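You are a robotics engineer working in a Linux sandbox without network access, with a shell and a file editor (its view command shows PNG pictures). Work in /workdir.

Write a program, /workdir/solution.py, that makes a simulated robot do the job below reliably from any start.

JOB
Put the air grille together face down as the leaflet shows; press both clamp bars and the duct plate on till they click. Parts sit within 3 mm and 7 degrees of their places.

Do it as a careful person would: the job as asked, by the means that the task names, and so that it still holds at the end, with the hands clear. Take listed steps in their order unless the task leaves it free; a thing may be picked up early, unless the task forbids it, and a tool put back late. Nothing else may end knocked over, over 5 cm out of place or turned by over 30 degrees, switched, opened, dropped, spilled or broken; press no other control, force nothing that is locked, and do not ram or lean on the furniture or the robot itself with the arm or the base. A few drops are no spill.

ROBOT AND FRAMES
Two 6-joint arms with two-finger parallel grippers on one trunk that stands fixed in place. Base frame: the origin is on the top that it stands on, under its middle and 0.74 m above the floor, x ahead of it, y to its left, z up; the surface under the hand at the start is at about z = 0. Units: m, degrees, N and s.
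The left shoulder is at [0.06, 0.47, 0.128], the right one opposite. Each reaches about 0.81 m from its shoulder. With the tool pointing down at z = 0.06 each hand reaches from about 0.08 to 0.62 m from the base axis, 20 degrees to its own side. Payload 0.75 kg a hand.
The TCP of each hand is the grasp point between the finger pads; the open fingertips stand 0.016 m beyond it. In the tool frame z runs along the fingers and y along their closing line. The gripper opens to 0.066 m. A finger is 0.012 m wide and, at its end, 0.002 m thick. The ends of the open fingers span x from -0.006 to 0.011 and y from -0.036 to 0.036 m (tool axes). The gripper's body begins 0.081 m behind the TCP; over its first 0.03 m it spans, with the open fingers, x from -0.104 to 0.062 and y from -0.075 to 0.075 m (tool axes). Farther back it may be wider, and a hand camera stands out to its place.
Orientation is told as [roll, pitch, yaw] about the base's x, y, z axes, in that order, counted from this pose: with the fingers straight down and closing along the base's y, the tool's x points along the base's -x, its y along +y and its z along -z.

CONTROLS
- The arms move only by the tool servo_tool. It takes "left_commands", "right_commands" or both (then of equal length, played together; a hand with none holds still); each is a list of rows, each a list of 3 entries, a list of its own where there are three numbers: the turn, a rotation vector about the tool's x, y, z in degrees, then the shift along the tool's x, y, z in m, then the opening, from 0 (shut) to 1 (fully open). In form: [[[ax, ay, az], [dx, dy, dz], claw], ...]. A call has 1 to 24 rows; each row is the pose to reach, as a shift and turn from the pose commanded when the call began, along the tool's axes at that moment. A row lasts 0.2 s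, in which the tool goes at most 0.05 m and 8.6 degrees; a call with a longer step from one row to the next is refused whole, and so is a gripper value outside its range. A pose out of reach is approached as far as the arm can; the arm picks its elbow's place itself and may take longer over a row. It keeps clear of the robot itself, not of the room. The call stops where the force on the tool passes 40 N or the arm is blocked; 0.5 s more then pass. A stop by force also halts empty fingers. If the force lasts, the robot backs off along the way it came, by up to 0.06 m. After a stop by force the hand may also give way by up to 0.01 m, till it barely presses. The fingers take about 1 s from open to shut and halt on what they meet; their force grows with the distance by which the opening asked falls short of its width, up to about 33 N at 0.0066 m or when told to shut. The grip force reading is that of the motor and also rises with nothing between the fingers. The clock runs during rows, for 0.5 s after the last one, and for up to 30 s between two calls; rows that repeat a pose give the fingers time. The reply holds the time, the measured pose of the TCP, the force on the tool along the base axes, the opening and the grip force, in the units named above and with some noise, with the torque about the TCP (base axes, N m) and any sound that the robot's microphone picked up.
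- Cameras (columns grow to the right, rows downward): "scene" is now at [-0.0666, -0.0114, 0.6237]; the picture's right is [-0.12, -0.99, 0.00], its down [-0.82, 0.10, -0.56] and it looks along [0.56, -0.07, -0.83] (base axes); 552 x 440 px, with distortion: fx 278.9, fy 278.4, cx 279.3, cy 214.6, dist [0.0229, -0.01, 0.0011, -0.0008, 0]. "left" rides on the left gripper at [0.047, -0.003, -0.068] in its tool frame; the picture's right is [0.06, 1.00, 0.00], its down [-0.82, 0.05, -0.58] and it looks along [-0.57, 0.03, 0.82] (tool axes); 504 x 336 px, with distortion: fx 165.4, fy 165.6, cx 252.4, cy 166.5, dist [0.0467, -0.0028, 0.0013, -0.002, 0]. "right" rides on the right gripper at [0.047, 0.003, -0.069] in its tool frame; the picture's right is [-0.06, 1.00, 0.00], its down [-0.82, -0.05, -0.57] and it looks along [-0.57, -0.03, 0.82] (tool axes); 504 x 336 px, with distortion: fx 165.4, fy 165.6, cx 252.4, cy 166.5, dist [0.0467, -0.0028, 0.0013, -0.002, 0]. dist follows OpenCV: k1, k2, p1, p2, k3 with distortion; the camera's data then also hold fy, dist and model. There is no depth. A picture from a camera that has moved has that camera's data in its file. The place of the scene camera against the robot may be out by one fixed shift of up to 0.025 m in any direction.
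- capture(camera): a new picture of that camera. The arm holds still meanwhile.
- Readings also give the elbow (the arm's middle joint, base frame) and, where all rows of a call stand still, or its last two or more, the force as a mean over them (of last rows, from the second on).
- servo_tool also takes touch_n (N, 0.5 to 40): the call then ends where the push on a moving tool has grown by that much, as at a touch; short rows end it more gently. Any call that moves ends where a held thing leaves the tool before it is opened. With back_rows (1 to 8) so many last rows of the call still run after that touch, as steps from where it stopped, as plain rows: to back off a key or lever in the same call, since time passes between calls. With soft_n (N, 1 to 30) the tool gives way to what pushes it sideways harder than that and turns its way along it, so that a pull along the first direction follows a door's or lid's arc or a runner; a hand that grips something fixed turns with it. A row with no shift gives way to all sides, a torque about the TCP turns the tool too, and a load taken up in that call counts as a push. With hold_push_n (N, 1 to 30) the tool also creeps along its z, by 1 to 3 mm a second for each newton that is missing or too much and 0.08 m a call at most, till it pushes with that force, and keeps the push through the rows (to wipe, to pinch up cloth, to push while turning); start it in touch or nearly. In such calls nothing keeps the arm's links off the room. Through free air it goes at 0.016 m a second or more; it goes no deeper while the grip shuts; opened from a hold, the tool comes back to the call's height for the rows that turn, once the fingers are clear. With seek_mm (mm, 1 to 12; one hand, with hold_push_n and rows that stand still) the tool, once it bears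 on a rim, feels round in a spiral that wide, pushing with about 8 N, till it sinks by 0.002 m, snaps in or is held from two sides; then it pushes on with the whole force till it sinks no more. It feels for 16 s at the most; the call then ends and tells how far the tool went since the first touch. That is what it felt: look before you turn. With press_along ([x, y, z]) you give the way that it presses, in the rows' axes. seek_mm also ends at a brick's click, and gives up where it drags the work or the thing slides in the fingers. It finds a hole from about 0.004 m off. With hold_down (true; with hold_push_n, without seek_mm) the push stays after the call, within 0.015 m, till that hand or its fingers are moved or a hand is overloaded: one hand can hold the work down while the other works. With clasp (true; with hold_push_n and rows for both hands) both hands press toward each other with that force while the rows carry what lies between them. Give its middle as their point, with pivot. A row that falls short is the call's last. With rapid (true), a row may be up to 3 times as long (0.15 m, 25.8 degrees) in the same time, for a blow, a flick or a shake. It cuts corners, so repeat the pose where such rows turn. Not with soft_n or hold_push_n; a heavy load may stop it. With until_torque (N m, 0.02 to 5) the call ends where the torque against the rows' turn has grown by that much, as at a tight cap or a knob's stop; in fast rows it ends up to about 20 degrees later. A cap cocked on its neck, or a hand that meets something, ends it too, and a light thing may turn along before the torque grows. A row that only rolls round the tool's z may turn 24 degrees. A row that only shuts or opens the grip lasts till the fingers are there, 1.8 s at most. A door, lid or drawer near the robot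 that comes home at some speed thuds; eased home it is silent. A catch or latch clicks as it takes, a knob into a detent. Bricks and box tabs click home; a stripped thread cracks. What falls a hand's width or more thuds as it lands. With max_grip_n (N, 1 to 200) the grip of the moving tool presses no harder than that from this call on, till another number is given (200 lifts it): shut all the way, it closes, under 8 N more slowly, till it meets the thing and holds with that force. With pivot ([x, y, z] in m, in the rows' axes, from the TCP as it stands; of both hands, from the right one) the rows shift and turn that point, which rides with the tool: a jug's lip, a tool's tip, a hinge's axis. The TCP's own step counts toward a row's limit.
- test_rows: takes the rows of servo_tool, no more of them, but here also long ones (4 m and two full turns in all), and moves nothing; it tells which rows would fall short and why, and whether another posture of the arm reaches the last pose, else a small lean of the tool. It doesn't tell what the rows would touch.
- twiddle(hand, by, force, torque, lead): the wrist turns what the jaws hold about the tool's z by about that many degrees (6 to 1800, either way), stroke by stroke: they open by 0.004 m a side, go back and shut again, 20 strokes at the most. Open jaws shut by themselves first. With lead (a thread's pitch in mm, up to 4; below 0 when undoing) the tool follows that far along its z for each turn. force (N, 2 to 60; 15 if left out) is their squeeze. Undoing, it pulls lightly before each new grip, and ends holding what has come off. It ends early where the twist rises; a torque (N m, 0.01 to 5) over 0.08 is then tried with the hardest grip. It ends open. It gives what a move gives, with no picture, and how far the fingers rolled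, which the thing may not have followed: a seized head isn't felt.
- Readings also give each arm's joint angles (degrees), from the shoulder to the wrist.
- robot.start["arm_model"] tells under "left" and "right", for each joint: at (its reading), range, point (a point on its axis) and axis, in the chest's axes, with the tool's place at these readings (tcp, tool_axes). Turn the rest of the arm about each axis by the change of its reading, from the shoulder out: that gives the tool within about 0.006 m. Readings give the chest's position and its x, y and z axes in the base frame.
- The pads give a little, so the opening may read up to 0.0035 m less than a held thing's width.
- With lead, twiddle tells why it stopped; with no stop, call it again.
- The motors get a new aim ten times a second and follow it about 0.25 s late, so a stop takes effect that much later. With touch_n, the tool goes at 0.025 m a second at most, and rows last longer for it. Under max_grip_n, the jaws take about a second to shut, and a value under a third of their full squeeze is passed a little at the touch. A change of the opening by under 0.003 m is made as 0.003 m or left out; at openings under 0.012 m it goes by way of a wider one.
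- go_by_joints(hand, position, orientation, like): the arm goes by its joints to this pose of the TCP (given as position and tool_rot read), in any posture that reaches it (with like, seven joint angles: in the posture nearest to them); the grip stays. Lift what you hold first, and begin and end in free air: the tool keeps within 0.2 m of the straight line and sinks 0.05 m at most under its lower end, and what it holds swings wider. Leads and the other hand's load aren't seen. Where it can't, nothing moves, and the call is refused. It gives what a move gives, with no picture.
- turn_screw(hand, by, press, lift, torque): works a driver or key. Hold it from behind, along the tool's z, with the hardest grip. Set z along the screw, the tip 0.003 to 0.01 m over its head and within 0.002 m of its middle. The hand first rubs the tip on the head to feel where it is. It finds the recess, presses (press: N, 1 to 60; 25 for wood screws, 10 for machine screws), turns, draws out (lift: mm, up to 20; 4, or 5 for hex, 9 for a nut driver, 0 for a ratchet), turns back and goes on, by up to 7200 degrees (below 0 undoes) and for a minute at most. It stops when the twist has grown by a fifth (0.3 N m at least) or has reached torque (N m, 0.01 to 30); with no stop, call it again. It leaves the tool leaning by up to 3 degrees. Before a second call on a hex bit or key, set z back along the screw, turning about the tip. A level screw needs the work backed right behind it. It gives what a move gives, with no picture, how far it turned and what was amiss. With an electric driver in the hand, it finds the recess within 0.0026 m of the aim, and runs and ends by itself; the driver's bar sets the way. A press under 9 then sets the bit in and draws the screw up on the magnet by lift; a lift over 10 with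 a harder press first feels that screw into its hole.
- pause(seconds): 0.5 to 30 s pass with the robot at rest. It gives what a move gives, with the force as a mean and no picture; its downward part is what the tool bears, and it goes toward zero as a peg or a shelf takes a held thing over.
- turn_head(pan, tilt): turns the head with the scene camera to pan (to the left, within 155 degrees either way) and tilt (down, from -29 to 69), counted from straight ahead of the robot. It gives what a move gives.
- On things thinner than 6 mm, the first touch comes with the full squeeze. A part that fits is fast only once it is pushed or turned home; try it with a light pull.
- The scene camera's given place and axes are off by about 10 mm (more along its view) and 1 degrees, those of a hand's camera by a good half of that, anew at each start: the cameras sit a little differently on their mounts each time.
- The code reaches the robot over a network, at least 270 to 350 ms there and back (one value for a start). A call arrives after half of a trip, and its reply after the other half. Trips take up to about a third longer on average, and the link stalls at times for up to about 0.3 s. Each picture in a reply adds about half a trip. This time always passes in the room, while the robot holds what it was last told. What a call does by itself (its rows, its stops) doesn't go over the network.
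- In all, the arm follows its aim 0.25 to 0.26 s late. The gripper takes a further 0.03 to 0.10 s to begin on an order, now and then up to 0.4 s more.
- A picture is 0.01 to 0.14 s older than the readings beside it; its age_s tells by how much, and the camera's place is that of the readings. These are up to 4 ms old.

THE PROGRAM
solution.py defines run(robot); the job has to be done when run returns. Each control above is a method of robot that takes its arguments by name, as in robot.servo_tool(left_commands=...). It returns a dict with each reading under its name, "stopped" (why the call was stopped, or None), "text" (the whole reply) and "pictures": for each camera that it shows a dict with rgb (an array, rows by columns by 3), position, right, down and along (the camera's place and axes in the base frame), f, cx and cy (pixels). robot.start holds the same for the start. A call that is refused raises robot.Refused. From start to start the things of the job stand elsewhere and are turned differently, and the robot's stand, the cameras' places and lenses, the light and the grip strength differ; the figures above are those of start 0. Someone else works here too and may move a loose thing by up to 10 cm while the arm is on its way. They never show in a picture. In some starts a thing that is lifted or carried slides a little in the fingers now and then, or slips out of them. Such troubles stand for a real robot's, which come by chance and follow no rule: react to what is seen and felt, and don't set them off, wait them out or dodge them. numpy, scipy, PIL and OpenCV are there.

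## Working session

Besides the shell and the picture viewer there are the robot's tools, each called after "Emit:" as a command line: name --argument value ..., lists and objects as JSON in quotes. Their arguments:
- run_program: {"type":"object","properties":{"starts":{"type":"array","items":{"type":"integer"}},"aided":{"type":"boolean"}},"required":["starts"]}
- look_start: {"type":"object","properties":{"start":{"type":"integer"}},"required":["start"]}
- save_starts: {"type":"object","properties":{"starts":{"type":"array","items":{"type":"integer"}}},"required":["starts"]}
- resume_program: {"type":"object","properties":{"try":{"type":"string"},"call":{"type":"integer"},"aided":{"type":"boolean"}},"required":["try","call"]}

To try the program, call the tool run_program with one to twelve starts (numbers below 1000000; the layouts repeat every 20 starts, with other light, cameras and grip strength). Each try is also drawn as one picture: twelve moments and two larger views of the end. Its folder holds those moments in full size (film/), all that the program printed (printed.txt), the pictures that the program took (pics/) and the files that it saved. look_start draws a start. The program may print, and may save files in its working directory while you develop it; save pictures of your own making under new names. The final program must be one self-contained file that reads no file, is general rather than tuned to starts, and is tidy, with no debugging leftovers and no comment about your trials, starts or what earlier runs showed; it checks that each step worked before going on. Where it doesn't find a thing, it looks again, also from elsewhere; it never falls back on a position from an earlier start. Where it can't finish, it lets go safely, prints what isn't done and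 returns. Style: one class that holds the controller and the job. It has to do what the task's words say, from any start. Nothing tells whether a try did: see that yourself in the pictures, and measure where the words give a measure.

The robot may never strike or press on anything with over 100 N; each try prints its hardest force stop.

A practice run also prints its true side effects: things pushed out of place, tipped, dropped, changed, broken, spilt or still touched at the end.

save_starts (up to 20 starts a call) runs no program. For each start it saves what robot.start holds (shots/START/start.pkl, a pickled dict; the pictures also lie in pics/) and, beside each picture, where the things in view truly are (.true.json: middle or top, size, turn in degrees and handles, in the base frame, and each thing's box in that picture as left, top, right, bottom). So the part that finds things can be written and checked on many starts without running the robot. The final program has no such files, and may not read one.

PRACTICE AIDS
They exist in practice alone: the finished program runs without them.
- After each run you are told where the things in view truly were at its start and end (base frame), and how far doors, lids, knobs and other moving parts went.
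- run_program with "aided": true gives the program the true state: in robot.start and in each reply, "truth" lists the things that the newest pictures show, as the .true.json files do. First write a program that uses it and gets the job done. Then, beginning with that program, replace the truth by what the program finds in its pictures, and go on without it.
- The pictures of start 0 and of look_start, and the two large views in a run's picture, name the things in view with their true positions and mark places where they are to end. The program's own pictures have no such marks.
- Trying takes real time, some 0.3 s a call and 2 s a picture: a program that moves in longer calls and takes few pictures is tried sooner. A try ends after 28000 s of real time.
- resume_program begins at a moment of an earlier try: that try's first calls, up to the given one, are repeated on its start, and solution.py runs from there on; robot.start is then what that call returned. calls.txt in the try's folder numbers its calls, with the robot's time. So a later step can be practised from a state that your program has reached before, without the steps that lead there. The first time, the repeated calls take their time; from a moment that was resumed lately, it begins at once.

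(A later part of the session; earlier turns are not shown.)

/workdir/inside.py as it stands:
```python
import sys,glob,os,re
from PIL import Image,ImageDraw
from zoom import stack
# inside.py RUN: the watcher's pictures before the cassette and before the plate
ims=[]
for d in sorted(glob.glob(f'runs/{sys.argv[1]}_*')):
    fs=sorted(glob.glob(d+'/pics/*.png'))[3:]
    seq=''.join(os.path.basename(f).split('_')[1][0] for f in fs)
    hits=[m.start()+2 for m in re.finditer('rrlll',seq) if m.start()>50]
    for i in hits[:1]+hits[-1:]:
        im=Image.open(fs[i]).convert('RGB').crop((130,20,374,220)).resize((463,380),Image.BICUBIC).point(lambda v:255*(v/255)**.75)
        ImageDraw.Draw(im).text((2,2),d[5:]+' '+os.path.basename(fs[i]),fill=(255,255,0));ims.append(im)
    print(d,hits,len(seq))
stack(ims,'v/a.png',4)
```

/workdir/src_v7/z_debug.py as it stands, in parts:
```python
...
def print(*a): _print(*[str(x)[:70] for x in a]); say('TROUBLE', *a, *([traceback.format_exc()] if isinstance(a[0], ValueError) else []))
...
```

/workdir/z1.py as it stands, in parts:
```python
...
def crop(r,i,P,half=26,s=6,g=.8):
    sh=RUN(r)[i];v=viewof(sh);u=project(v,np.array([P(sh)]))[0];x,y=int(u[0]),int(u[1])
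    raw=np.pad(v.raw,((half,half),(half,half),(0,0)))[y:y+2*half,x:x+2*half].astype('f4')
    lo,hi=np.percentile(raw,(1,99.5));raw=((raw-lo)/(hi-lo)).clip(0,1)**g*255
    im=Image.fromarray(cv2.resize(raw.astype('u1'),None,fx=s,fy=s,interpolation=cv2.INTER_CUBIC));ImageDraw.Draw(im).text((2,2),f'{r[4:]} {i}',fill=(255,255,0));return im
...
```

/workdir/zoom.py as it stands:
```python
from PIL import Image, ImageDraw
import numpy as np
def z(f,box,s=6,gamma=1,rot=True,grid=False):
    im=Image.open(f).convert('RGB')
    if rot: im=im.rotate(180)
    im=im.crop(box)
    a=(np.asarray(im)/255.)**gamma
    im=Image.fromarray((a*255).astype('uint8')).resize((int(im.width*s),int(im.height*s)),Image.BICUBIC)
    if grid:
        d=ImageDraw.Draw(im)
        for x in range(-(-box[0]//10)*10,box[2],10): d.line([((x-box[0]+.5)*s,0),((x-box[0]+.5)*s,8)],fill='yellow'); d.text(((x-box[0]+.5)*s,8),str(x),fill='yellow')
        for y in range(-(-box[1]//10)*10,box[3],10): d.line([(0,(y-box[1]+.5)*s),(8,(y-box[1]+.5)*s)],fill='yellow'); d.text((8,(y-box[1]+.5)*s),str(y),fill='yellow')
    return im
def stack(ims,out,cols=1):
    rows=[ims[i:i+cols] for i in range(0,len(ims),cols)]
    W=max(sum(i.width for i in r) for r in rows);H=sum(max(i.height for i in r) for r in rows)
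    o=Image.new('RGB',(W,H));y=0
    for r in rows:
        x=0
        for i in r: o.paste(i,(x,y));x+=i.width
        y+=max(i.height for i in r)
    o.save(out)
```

View /workdir/v/a.png

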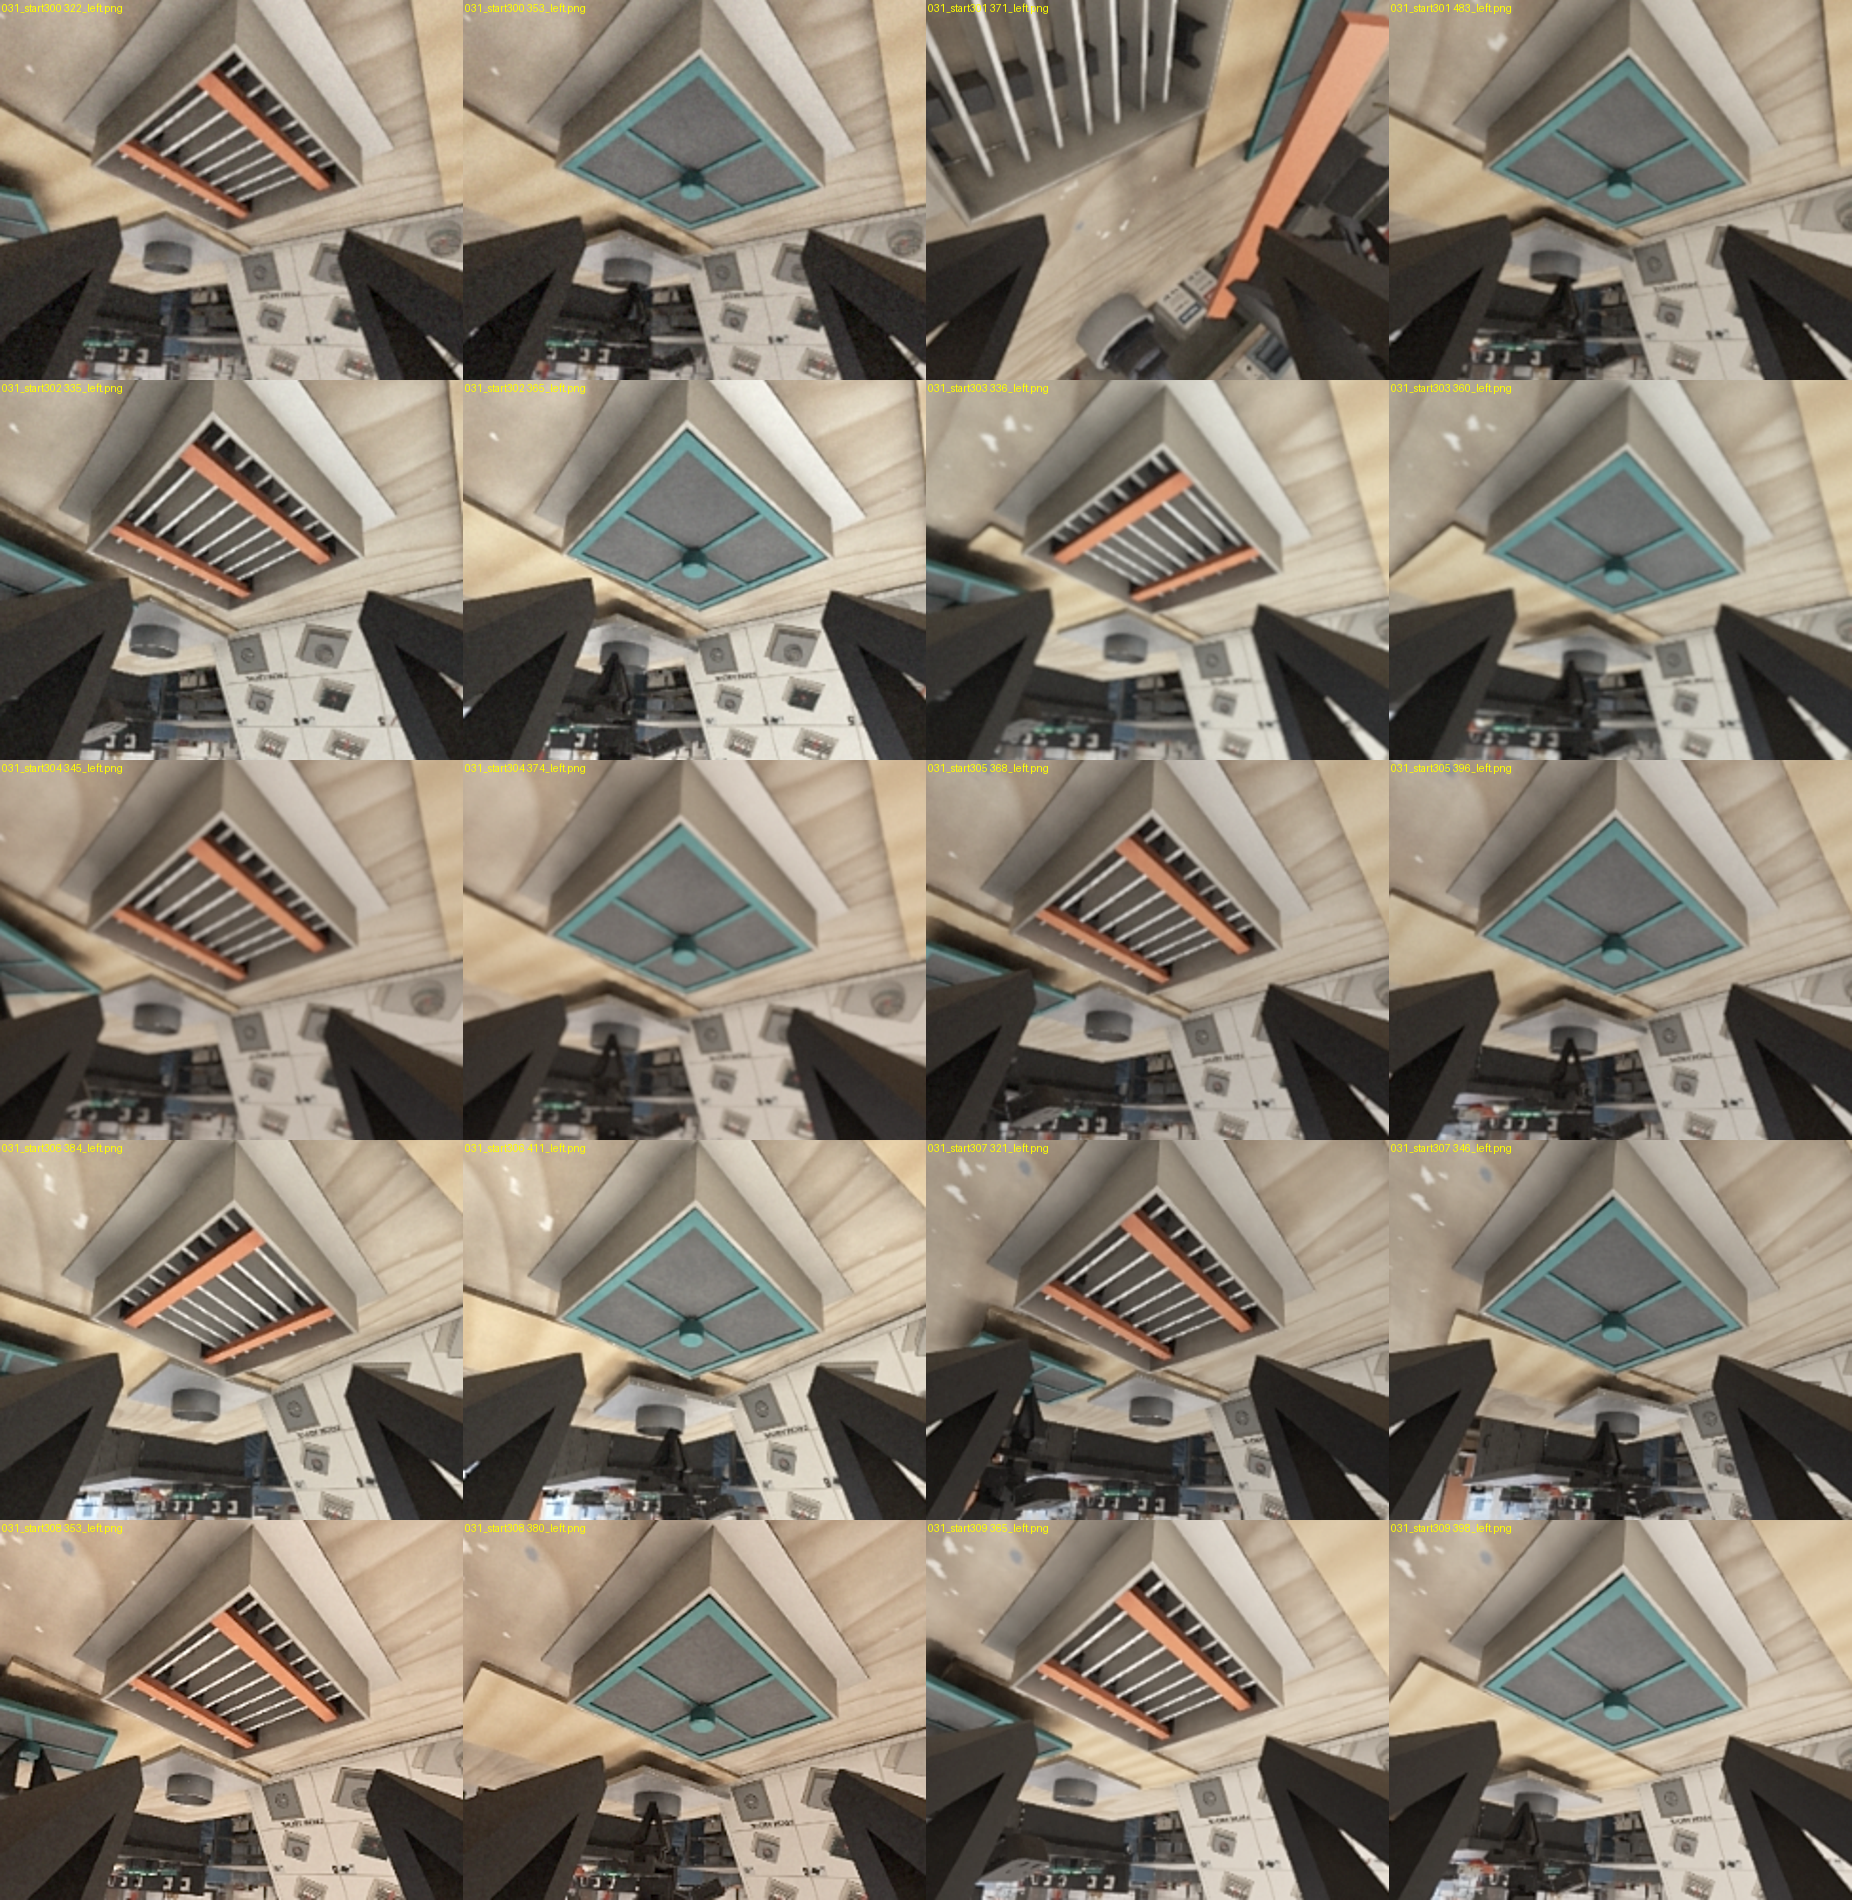

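Emit:
run_program --starts '[310,311,312,313,314,315,316,317,318,319]'

```text
start 310: the program ran to its end; ended at 900 s after 404 calls; force stops 0; side effects: none; picture: runs/032_start310/film.png
truly, at the start (base frame, m): grille frame middle [0.289, -0.035, 0.022], turned -94.0 degrees; grille slat middle [0.175, 0.22, 0.019], turned -90.0 degrees; grille slat middle [0.203, 0.22, 0.019], turned -90.0 degrees; grille slat middle [0.231, 0.22, 0.019], turned -90.0 degrees; grille slat middle [0.259, 0.22, 0.019], turned -90.0 degrees; grille slat middle [0.287, 0.22, 0.019], turned -90.0 degrees; grille slat middle [0.315, 0.22, 0.019], turned -90.0 degrees; grille slat middle [0.343, 0.22, 0.019], turned -90.0 degrees; filter cassette middle [0.18, -0.299, 0.021], turned 139.0 degrees; draught shutter middle [0.475, 0.28, 0.028], turned -14.0 degrees; clamp bar middle [0.375, 0.176, 0.014], turned 179.0 degrees; clamp bar middle [0.452, 0.121, 0.014], turned -14.0 degrees; duct plate middle [0.434, -0.285, 0.032], turned -91.0 degrees; grille slat board middle [0.33, 0.22, 0.009], turned -90.0 degrees; air grille leaflet middle [0.628, -0.043, 0.133], turned -91.0 degrees; grille filter board middle [0.338, -0.284, 0.005], turned -91.0 degrees
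truly, at the end (base frame, m): grille frame middle [0.292, -0.04, 0.022], turned -95.0 degrees; draught shutter middle [0.293, -0.039, 0.079], turned -94.0 degrees; duct plate middle [0.292, -0.04, 0.059], turned -95.0 degrees; grille filter board middle [0.338, -0.284, 0.005], turned -91.0 degrees; grille slat board middle [0.331, 0.22, 0.009], turned -90.0 degrees
stopped in row 8 (left hand): the held thing left the tool; the commanded pose is now the measured one
The grille is assembled.

start 311: the program ran to its end; ended at 2458 s after 732 calls; force stops 0; side effects: none; picture: runs/032_start311/film.png
truly, at the start (base frame, m): grille frame middle [0.33, 0.011, 0.022], turned -92.0 degrees; grille slat middle [0.22, 0.27, 0.019], turned -90.0 degrees; grille slat middle [0.248, 0.27, 0.019], turned -90.0 degrees; grille slat middle [0.276, 0.27, 0.019], turned -90.0 degrees; grille slat middle [0.304, 0.269, 0.019], turned -90.0 degrees; grille slat middle [0.332, 0.269, 0.019], turned -90.0 degrees; grille slat middle [0.36, 0.269, 0.019], turned -90.0 degrees; grille slat middle [0.388, 0.269, 0.019], turned -90.0 degrees; filter cassette middle [0.222, -0.303, 0.021], turned -97.0 degrees; draught shutter middle [0.564, 0.34, 0.026], turned -174.0 degrees; clamp bar middle [0.422, 0.269, 0.014], turned 0.0 degrees; clamp bar middle [0.454, 0.269, 0.014], turned 0.0 degrees; duct plate middle [0.487, -0.274, 0.032], turned -90.0 degrees; grille slat board middle [0.375, 0.269, 0.009], turned -90.0 degrees; grille filter board middle [0.392, -0.274, 0.005], turned -90.0 degrees; air grille leaflet middle [0.679, -0.03, 0.133], turned -90.0 degrees
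truly, at the end (base frame, m): grille frame middle [0.334, 0.008, 0.022], turned -92.0 degrees; draught shutter middle [0.335, 0.006, 0.079], turned 89.0 degrees; duct plate middle [0.334, 0.008, 0.059], turned -91.0 degrees; grille slat board middle [0.374, 0.269, 0.009], turned -90.0 degrees; grille filter board middle [0.392, -0.274, 0.005], turned -90.0 degrees
stopped in row 1 (left hand): the held thing left the tool; the commanded pose is now the measured one
no draught shutter is to be found
no draught shutter is to be found
no draught shutter is to be found
no draught shutter is to be found
The grille is assembled.

start 312: the program ran to its end; ended at 793 s after 363 calls; force stops 0; side effects: none; picture: runs/032_start312/film.png
truly, at the start (base frame, m): grille frame middle [0.314, -0.014, 0.022], turned -84.0 degrees; grille slat middle [0.221, 0.246, 0.019], turned -93.0 degrees; grille slat middle [0.249, 0.244, 0.019], turned -93.0 degrees; grille slat middle [0.277, 0.243, 0.019], turned -93.0 degrees; grille slat middle [0.305, 0.242, 0.019], turned -93.0 degrees; grille slat middle [0.333, 0.24, 0.019], turned -93.0 degrees; grille slat middle [0.361, 0.239, 0.019], turned -93.0 degrees; grille slat middle [0.389, 0.238, 0.019], turned -93.0 degrees; filter cassette middle [0.223, -0.299, 0.021], turned -108.0 degrees; draught shutter middle [0.548, 0.252, 0.028], turned 160.0 degrees; clamp bar middle [0.423, 0.256, 0.014], turned -7.0 degrees; clamp bar middle [0.454, 0.235, 0.014], turned -3.0 degrees; duct plate middle [0.446, -0.363, 0.032], turned -86.0 degrees; grille slat board middle [0.376, 0.238, 0.009], turned -93.0 degrees; grille filter board middle [0.39, -0.275, 0.005], turned -90.0 degrees; air grille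 leaflet middle [0.676, -0.03, 0.133], turned -90.0 degrees
truly, at the end (base frame, m): grille frame middle [0.317, -0.019, 0.022], turned -83.0 degrees; draught shutter middle [0.316, -0.018, 0.079], turned 97.0 degrees; duct plate middle [0.317, -0.019, 0.059], turned -83.0 degrees; grille filter board middle [0.39, -0.275, 0.005], turned -90.0 degrees; grille slat board middle [0.376, 0.238, 0.009], turned -93.0 degrees
The grille is assembled.

start 313: the program ran to its end; ended at 800 s after 372 calls; force stops 0; side effects: none; picture: runs/032_start313/film.png
truly, at the start (base frame, m): grille frame middle [0.305, 0.013, 0.022], turned 84.0 degrees; grille slat middle [0.225, 0.27, 0.019], turned -90.0 degrees; grille slat middle [0.253, 0.27, 0.019], turned -90.0 degrees; grille slat middle [0.281, 0.27, 0.019], turned -90.0 degrees; grille slat middle [0.309, 0.27, 0.019], turned -90.0 degrees; grille slat middle [0.337, 0.27, 0.019], turned -90.0 degrees; grille slat middle [0.365, 0.27, 0.019], turned -90.0 degrees; grille slat middle [0.393, 0.27, 0.019], turned -90.0 degrees; filter cassette middle [0.23, -0.31, 0.021], turned -150.0 degrees; draught shutter middle [0.541, 0.338, 0.028], turned -169.0 degrees; clamp bar middle [0.427, 0.27, 0.014], turned 0.0 degrees; clamp bar middle [0.459, 0.27, 0.014], turned 0.0 degrees; duct plate middle [0.48, -0.336, 0.032], turned 172.0 degrees; grille slat board middle [0.38, 0.27, 0.009], turned -90.0 degrees; grille filter board middle [0.386, -0.237, 0.005], turned -91.0 degrees; air grille leaflet middle [0.675, 0.004, 0.133], turned -91.0 degrees
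truly, at the end (base frame, m): grille frame middle [0.311, 0.006, 0.022], turned 84.0 degrees; draught shutter middle [0.311, 0.007, 0.08], turned 84.0 degrees; duct plate middle [0.311, 0.006, 0.059], turned 174.0 degrees; grille slat board middle [0.38, 0.27, 0.009], turned -90.0 degrees; grille filter board middle [0.386, -0.237, 0.005], turned -91.0 degrees
The grille is assembled.

start 314: the program ran to its end; ended at 833 s after 379 calls; force stops 0; side effects: none; picture: runs/032_start314/film.png
truly, at the start (base frame, m): grille frame middle [0.321, 0.007, 0.022], turned -176.0 degrees; grille slat middle [0.225, 0.27, 0.019], turned -90.0 degrees; grille slat middle [0.253, 0.27, 0.019], turned -90.0 degrees; grille slat middle [0.281, 0.27, 0.019], turned -90.0 degrees; grille slat middle [0.309, 0.27, 0.019], turned -90.0 degrees; grille slat middle [0.337, 0.27, 0.019], turned -90.0 degrees; grille slat middle [0.365, 0.27, 0.019], turned -90.0 degrees; grille slat middle [0.393, 0.27, 0.019], turned -90.0 degrees; filter cassette middle [0.29, -0.225, 0.021], turned -90.0 degrees; draught shutter middle [0.525, 0.361, 0.028], turned 21.0 degrees; clamp bar middle [0.427, 0.27, 0.014], turned 0.0 degrees; clamp bar middle [0.456, 0.257, 0.014], turned 0.0 degrees; duct plate middle [0.485, -0.225, 0.032], turned -90.0 degrees; grille filter board middle [0.39, -0.225, 0.005], turned -90.0 degrees; air grille leaflet middle [0.676, 0.02, 0.133], turned -90.0 degrees; grille slat board middle [0.38, 0.27, 0.009], turned -90.0 degrees
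truly, at the end (base frame, m): grille frame middle [0.327, 0.003, 0.022], turned -175.0 degrees; draught shutter middle [0.328, 0.003, 0.079], turned 4.0 degrees; duct plate middle [0.327, 0.003, 0.059], turned -85.0 degrees; grille slat board middle [0.38, 0.27, 0.009], turned -90.0 degrees; grille filter board middle [0.39, -0.225, 0.005], turned -90.0 degrees
The grille is assembled.

start 315: the program ran to its end; ended at 844 s after 373 calls; force stops 0; side effects: none; picture: runs/032_start315/film.png
truly, at the start (base frame, m): grille frame middle [0.34, 0.02, 0.022], turned -90.0 degrees; grille slat middle [0.22, 0.27, 0.019], turned -90.0 degrees; grille slat middle [0.248, 0.27, 0.019], turned -90.0 degrees; grille slat middle [0.276, 0.27, 0.019], turned -90.0 degrees; grille slat middle [0.304, 0.27, 0.019], turned -90.0 degrees; grille slat middle [0.332, 0.27, 0.019], turned -90.0 degrees; grille slat middle [0.36, 0.27, 0.019], turned -90.0 degrees; grille slat middle [0.388, 0.27, 0.019], turned -90.0 degrees; filter cassette middle [0.224, -0.291, 0.021], turned -37.0 degrees; draught shutter middle [0.568, 0.308, 0.026], turned -179.0 degrees; clamp bar middle [0.422, 0.27, 0.014], turned 0.0 degrees; clamp bar middle [0.454, 0.269, 0.014], turned 0.0 degrees; duct plate middle [0.514, -0.322, 0.03], turned -5.0 degrees; grille slat board middle [0.375, 0.27, 0.009], turned -90.0 degrees; grille filter board middle [0.39, -0.225, 0.005], turned -90.0 degrees; air grille leaflet middle [0.676, 0.02, 0.133], turned -90.0 degrees
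truly, at the end (base frame, m): grille frame middle [0.344, 0.014, 0.022], turned -89.0 degrees; draught shutter middle [0.345, 0.015, 0.079], turned 90.0 degrees; duct plate middle [0.344, 0.014, 0.059], turned -179.0 degrees; grille slat board middle [0.375, 0.27, 0.009], turned -90.0 degrees; grille filter board middle [0.39, -0.225, 0.005], turned -90.0 degrees
The grille is assembled.

start 316: the program ran to its end; ended at 836 s after 392 calls; force stops 0; side effects: none; picture: runs/032_start316/film.png
truly, at the start (base frame, m): grille frame middle [0.327, 0.02, 0.022], turned -94.0 degrees; grille slat middle [0.218, 0.277, 0.019], turned -85.0 degrees; grille slat middle [0.246, 0.279, 0.019], turned -85.0 degrees; grille slat middle [0.274, 0.281, 0.019], turned -85.0 degrees; grille slat middle [0.302, 0.284, 0.019], turned -85.0 degrees; grille slat middle [0.33, 0.286, 0.019], turned -85.0 degrees; grille slat middle [0.358, 0.288, 0.019], turned -85.0 degrees; grille slat middle [0.386, 0.291, 0.019], turned -85.0 degrees; filter cassette middle [0.221, -0.286, 0.021], turned 147.0 degrees; draught shutter middle [0.539, 0.388, 0.027], turned 1.0 degrees; clamp bar middle [0.419, 0.293, 0.014], turned 5.0 degrees; clamp bar middle [0.451, 0.296, 0.014], turned 5.0 degrees; duct plate middle [0.485, -0.225, 0.032], turned -90.0 degrees; grille slat board middle [0.373, 0.29, 0.009], turned -85.0 degrees; grille filter board middle [0.39, -0.225, 0.005], turned -90.0 degrees; air grille leaflet middle [0.676, 0.02, 0.133], turned -90.0 degrees
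truly, at the end (base frame, m): grille frame middle [0.335, 0.018, 0.022], turned -95.0 degrees; draught shutter middle [0.335, 0.019, 0.079], turned -94.0 degrees; duct plate middle [0.335, 0.018, 0.059], turned -94.0 degrees; grille slat board middle [0.374, 0.29, 0.009], turned -85.0 degrees; grille filter board middle [0.39, -0.225, 0.005], turned -90.0 degrees
The grille is assembled.

start 317: the program ran to its end; ended at 875 s after 373 calls; force stops 0; side effects: none; picture: runs/032_start317/film.png
truly, at the start (base frame, m): grille frame middle [0.336, 0.116, 0.022], turned -82.0 degrees; grille slat middle [0.218, 0.37, 0.019], turned -88.0 degrees; grille slat middle [0.246, 0.371, 0.019], turned -88.0 degrees; grille slat middle [0.274, 0.372, 0.019], turned -88.0 degrees; grille slat middle [0.302, 0.373, 0.019], turned -88.0 degrees; grille slat middle [0.33, 0.374, 0.019], turned -88.0 degrees; grille slat middle [0.358, 0.375, 0.019], turned -88.0 degrees; grille slat middle [0.386, 0.376, 0.019], turned -88.0 degrees; filter cassette middle [0.221, -0.214, 0.021], turned 90.0 degrees; draught shutter middle [0.51, 0.38, 0.028], turned -88.0 degrees; clamp bar middle [0.42, 0.377, 0.014], turned 2.0 degrees; clamp bar middle [0.452, 0.378, 0.014], turned 2.0 degrees; duct plate middle [0.485, -0.147, 0.032], turned -90.0 degrees; grille slat board middle [0.373, 0.375, 0.009], turned -88.0 degrees; grille filter board middle [0.39, -0.147, 0.005], turned -90.0 degrees
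truly, at the end (base frame, m): grille frame middle [0.338, 0.118, 0.022], turned -81.0 degrees; draught shutter middle [0.338, 0.119, 0.079], turned -80.0 degrees; duct plate middle [0.338, 0.118, 0.059], turned -81.0 degrees; grille slat board middle [0.377, 0.375, 0.009], turned -88.0 degrees; grille filter board middle [0.39, -0.147, 0.005], turned -90.0 degrees
stopped in row 5 (left hand): the held thing left the tool; the commanded pose is now the measured one
The grille is assembled.

start 318: the program ran to its end; ended at 1203 s after 532 calls; force stops 0; side effects: none; picture: runs/032_start318/film.png
truly, at the start (base frame, m): grille frame middle [0.329, -0.045, 0.022], turned -98.0 degrees; grille slat middle [0.225, 0.22, 0.019], turned -90.0 degrees; grille slat middle [0.253, 0.22, 0.019], turned -90.0 degrees; grille slat middle [0.281, 0.22, 0.019], turned -90.0 degrees; grille slat middle [0.309, 0.22, 0.019], turned -90.0 degrees; grille slat middle [0.337, 0.22, 0.019], turned -90.0 degrees; grille slat middle [0.365, 0.22, 0.019], turned -90.0 degrees; grille slat middle [0.393, 0.22, 0.019], turned -90.0 degrees; filter cassette middle [0.292, -0.297, 0.021], turned -90.0 degrees; draught shutter middle [0.524, 0.186, 0.028], turned -5.0 degrees; clamp bar middle [0.427, 0.22, 0.014], turned 0.0 degrees; clamp bar middle [0.459, 0.22, 0.014], turned 0.0 degrees; duct plate middle [0.487, -0.296, 0.032], turned -90.0 degrees; grille slat board middle [0.38, 0.22, 0.009], turned -90.0 degrees; grille filter board middle [0.392, -0.297, 0.005], turned -90.0 degrees; air grille leaflet middle [0.677, -0.05, 0.133], turned -90.0 degrees
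truly, at the end (base frame, m): grille frame middle [0.336, -0.05, 0.022], turned -99.0 degrees; draught shutter middle [0.335, -0.051, 0.079], turned -98.0 degrees; duct plate middle [0.336, -0.05, 0.059], turned -98.0 degrees; grille filter board middle [0.392, -0.297, 0.005], turned -90.0 degrees; grille slat board middle [0.381, 0.22, 0.009], turned -90.0 degrees
the clamp bar did not go in
the clamp bar did not go in
the clamp bar did not go in
the clamp bar did not go in
The grille is assembled.

start 319: the program ran to its end; ended at 1017 s after 450 calls; force stops 0; side effects: none; picture: runs/032_start319/film.png
truly, at the start (base frame, m): grille frame middle [0.376, 0.025, 0.022], turned 174.0 degrees; grille slat middle [0.223, 0.3, 0.019], turned -89.0 degrees; grille slat middle [0.251, 0.301, 0.019], turned -89.0 degrees; grille slat middle [0.279, 0.301, 0.019], turned -89.0 degrees; grille slat middle [0.307, 0.301, 0.019], turned -89.0 degrees; grille slat middle [0.335, 0.302, 0.019], turned -89.0 degrees; grille slat middle [0.363, 0.302, 0.019], turned -89.0 degrees; grille slat middle [0.391, 0.303, 0.019], turned -89.0 degrees; filter cassette middle [0.233, -0.239, 0.021], turned 114.0 degrees; draught shutter middle [0.515, 0.305, 0.028], turned -89.0 degrees; clamp bar middle [0.425, 0.303, 0.014], turned 1.0 degrees; clamp bar middle [0.457, 0.304, 0.014], turned 1.0 degrees; duct plate middle [0.49, -0.316, 0.032], turned -110.0 degrees; grille slat board middle [0.378, 0.303, 0.009], turned -89.0 degrees; grille filter board middle [0.39, -0.225, 0.005], turned -90.0 degrees; air grille leaflet middle [0.676, 0.02, 0.133], turned -90.0 degrees
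truly, at the end (base frame, m): grille frame middle [0.38, 0.021, 0.022], turned 175.0 degrees; draught shutter middle [0.381, 0.02, 0.079], turned -5.0 degrees; duct plate middle [0.38, 0.021, 0.059], turned -95.0 degrees; grille slat board middle [0.378, 0.302, 0.009], turned -89.0 degrees; grille filter board middle [0.39, -0.225, 0.005], turned -90.0 degrees
the slat did not go in
the slat did not go in
The grille is assembled.
```

```bash
cd /workdir && sed -i 's/for i in hits\[:1\]+hits\[-1:\]/for i in hits[-2:]/; s/resize((463,380)/resize((366,300)/; s/stack(ims,.v\/a.png.,4)/stack(ims,"v\/a.png",6)/' inside.py && sed -i "s#for d in sorted(glob.glob(f'runs/{sys.argv\[1\]}_\*')):#for d in sorted(sum((glob.glob(f'runs/{a}*') for a in sys.argv[1:]),[])):#" inside.py && python inside.py 031_start301 032
```

```text
runs/031_start301 [77, 94, 101] 115
runs/032_start310 [87, 98] 110
runs/032_start311 [76, 85, 107, 122, 142, 157, 177, 192, 212, 227, 247] 257
runs/032_start312 [79, 87] 99
runs/032_start313 [80, 87] 101
runs/032_start314 [81, 89] 100
runs/032_start315 [77, 84] 98
runs/032_start316 [81, 88] 100
runs/032_start317 [88, 95] 107
runs/032_start318 [116, 123] 136
runs/032_start319 [99, 106] 119
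```

View /workdir/v/a.png

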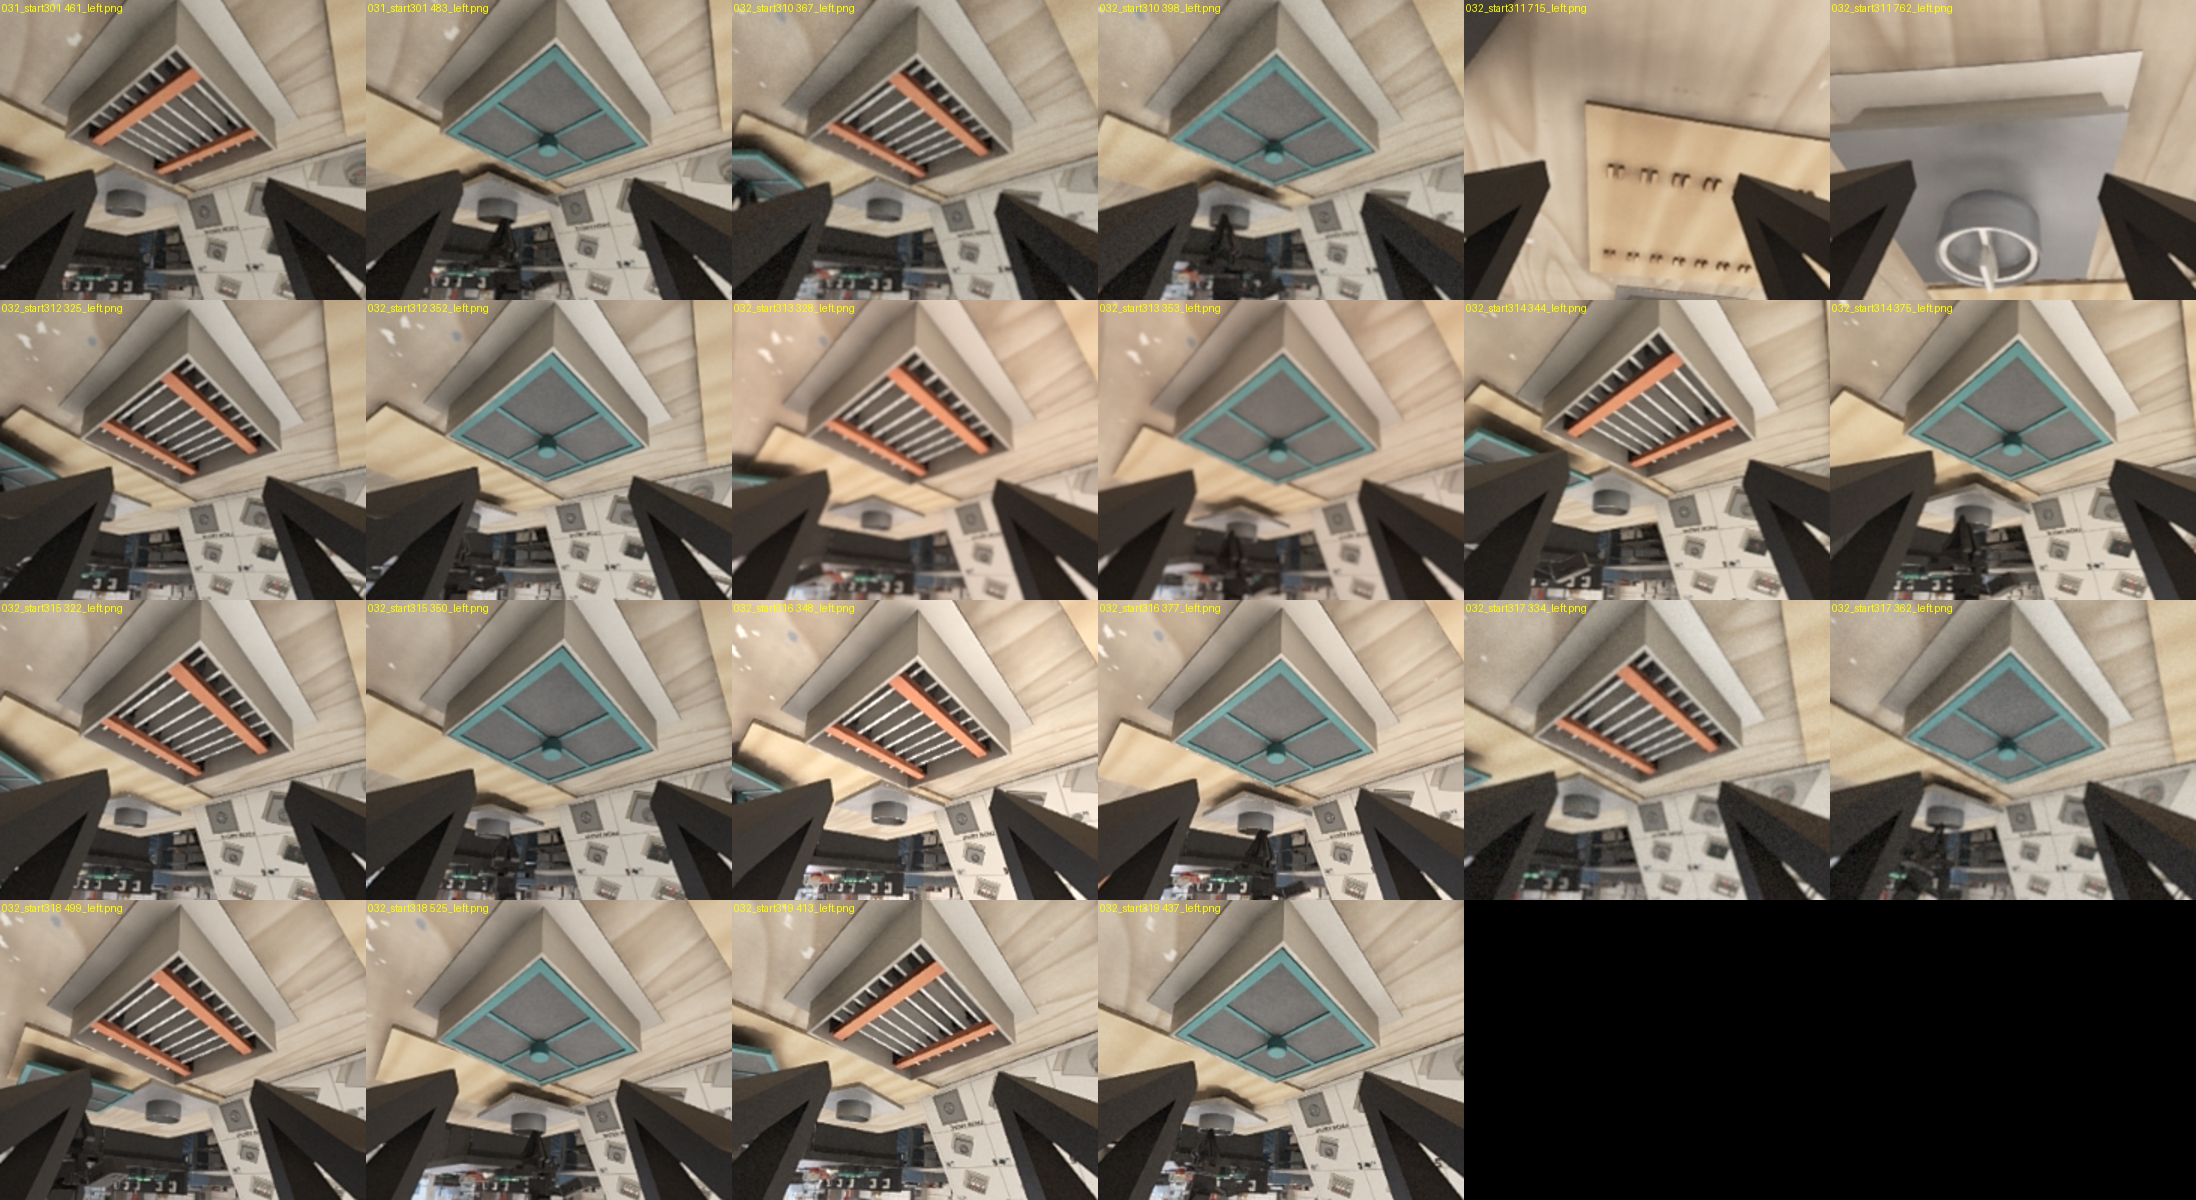

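```bash
cd /workdir && python - <<'E'
import glob,os
from PIL import Image,ImageDraw
from zoom import stack
d='runs/032_start311'
caps=[l.split() for l in open(d+'/calls.txt') if 'capture' in l]
fs=sorted(glob.glob(d+'/pics/*.png'))[3:]
ims=[]
for i in [76,85,90,91,92,93,94,95,96,97,98,99,247,248,249,250,251,252,253,254,255,256]:
    if i>=len(fs): continue
    im=Image.open(fs[i]).convert('RGB').crop((100,0,404,240)).resize((334,264),Image.BICUBIC).point(lambda v:255*(v/255)**.75)
    ImageDraw.Draw(im).text((2,2),f'{i} #{caps[i][0]} {caps[i][1]}s '+os.path.basename(fs[i]),fill=(255,255,0));ims.append(im)
stack(ims,'v/a.png',6)
E
```

```text
(no output)
```

View /workdir/v/a.png

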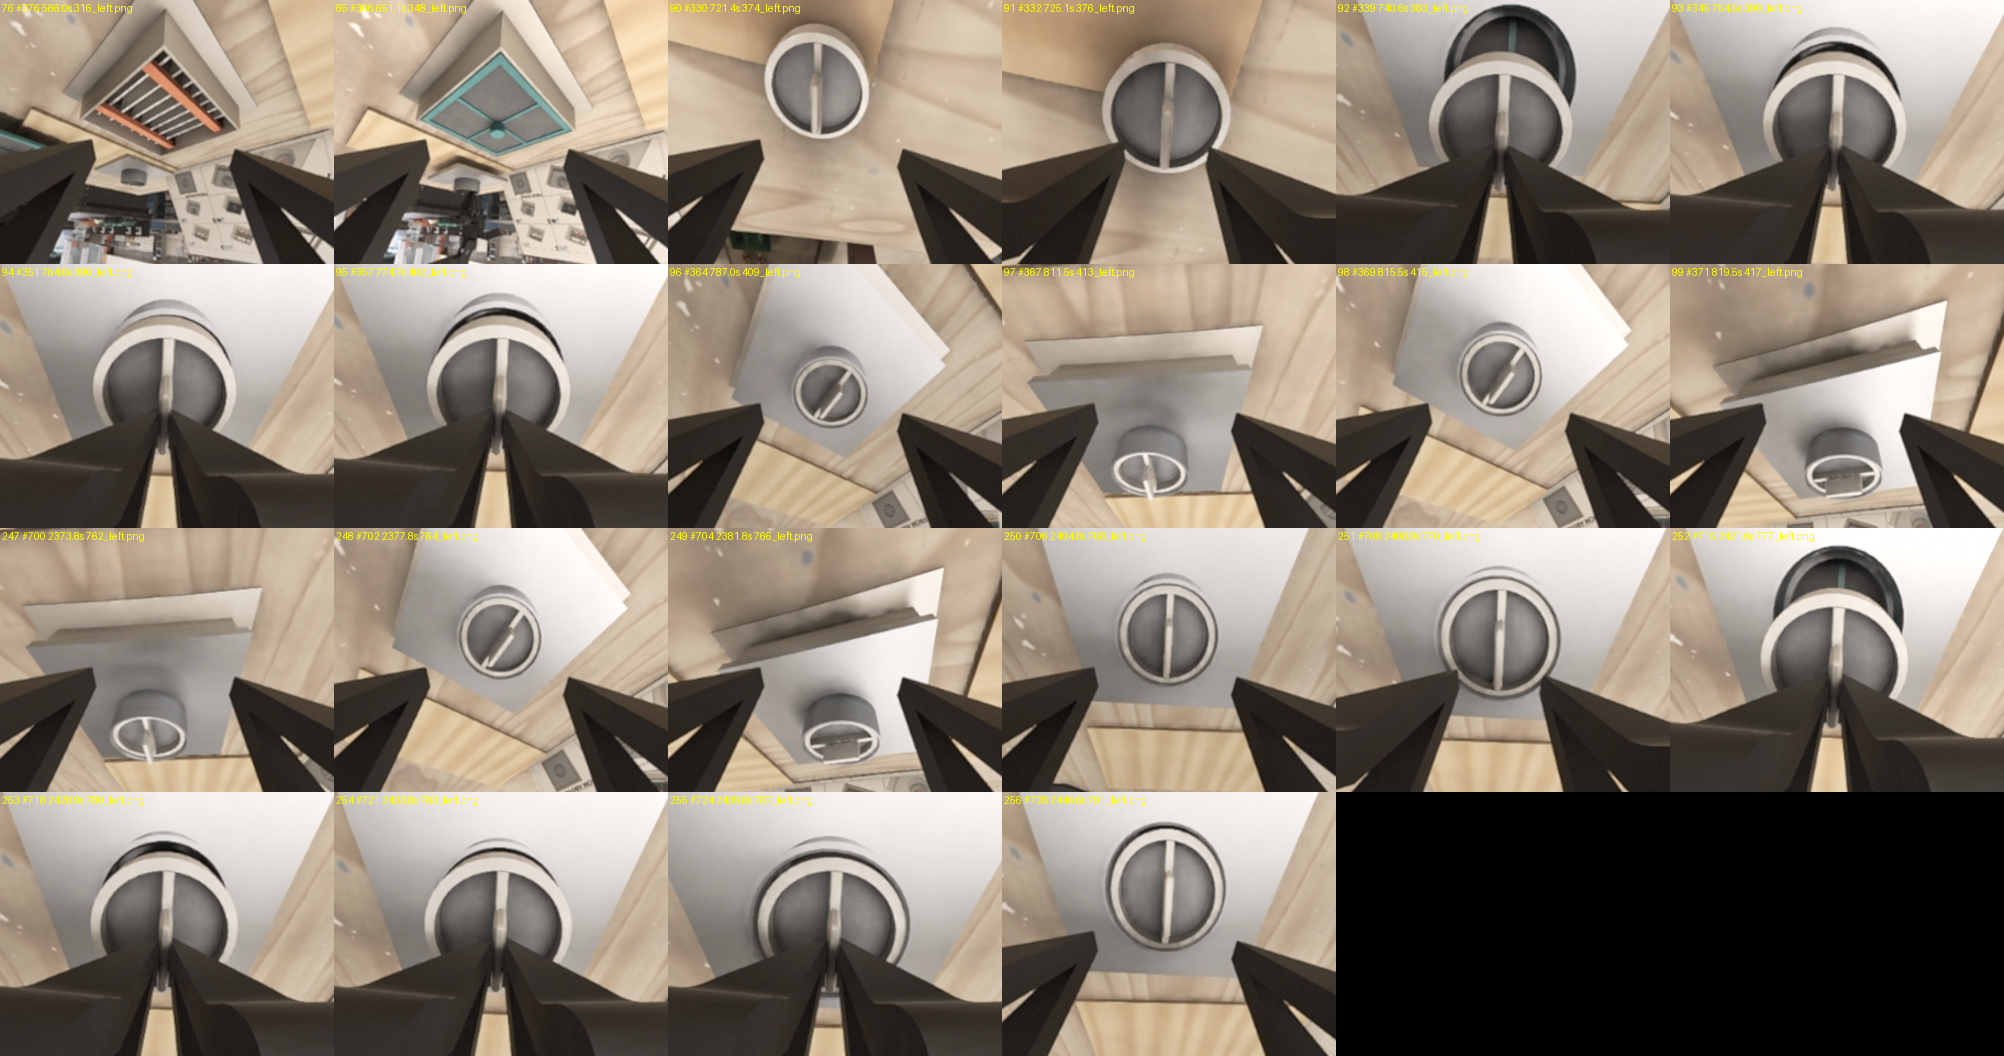

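```bash
cd /workdir && cat > seq.py <<'E'
import glob,os,sys
from PIL import Image,ImageDraw
from zoom import stack
# seq.py RUN "indices" cols scale crop: a production run's own pictures
d='runs/'+sys.argv[1];s=float(sys.argv[4]);crop=eval(sys.argv[5])
caps=[l.split() for l in open(d+'/calls.txt') if 'capture' in l]
fs=sorted(glob.glob(d+'/pics/*.png'))[3:]
print(''.join(os.path.basename(f).split('_')[1][0] for f in fs))
ims=[]
for i in eval(sys.argv[2]):
    if i>=len(fs): continue
    im=Image.open(fs[i]).convert('RGB').crop(crop);im=im.resize((int(im.width*s),int(im.height*s)),Image.BICUBIC).point(lambda v:255*(v/255)**.75)
    ImageDraw.Draw(im).text((2,2),f'{i} #{caps[i][0]} {caps[i][1]}s '+os.path.basename(fs[i]),fill=(255,255,0));ims.append(im)
stack(ims,'v/a.png',int(sys.argv[3]))
E
python seq.py 032_start318 "range(64,114)" 10 0.9 "(140,0,364,280)"
```

```text
srrrrllllllllllllllllllllllllllllllllllllllllllllllllllllllllllllllllllrlllllrllllllllllrlllllrlllllllllllllllllllrrllllrrrllllrllllllll
```

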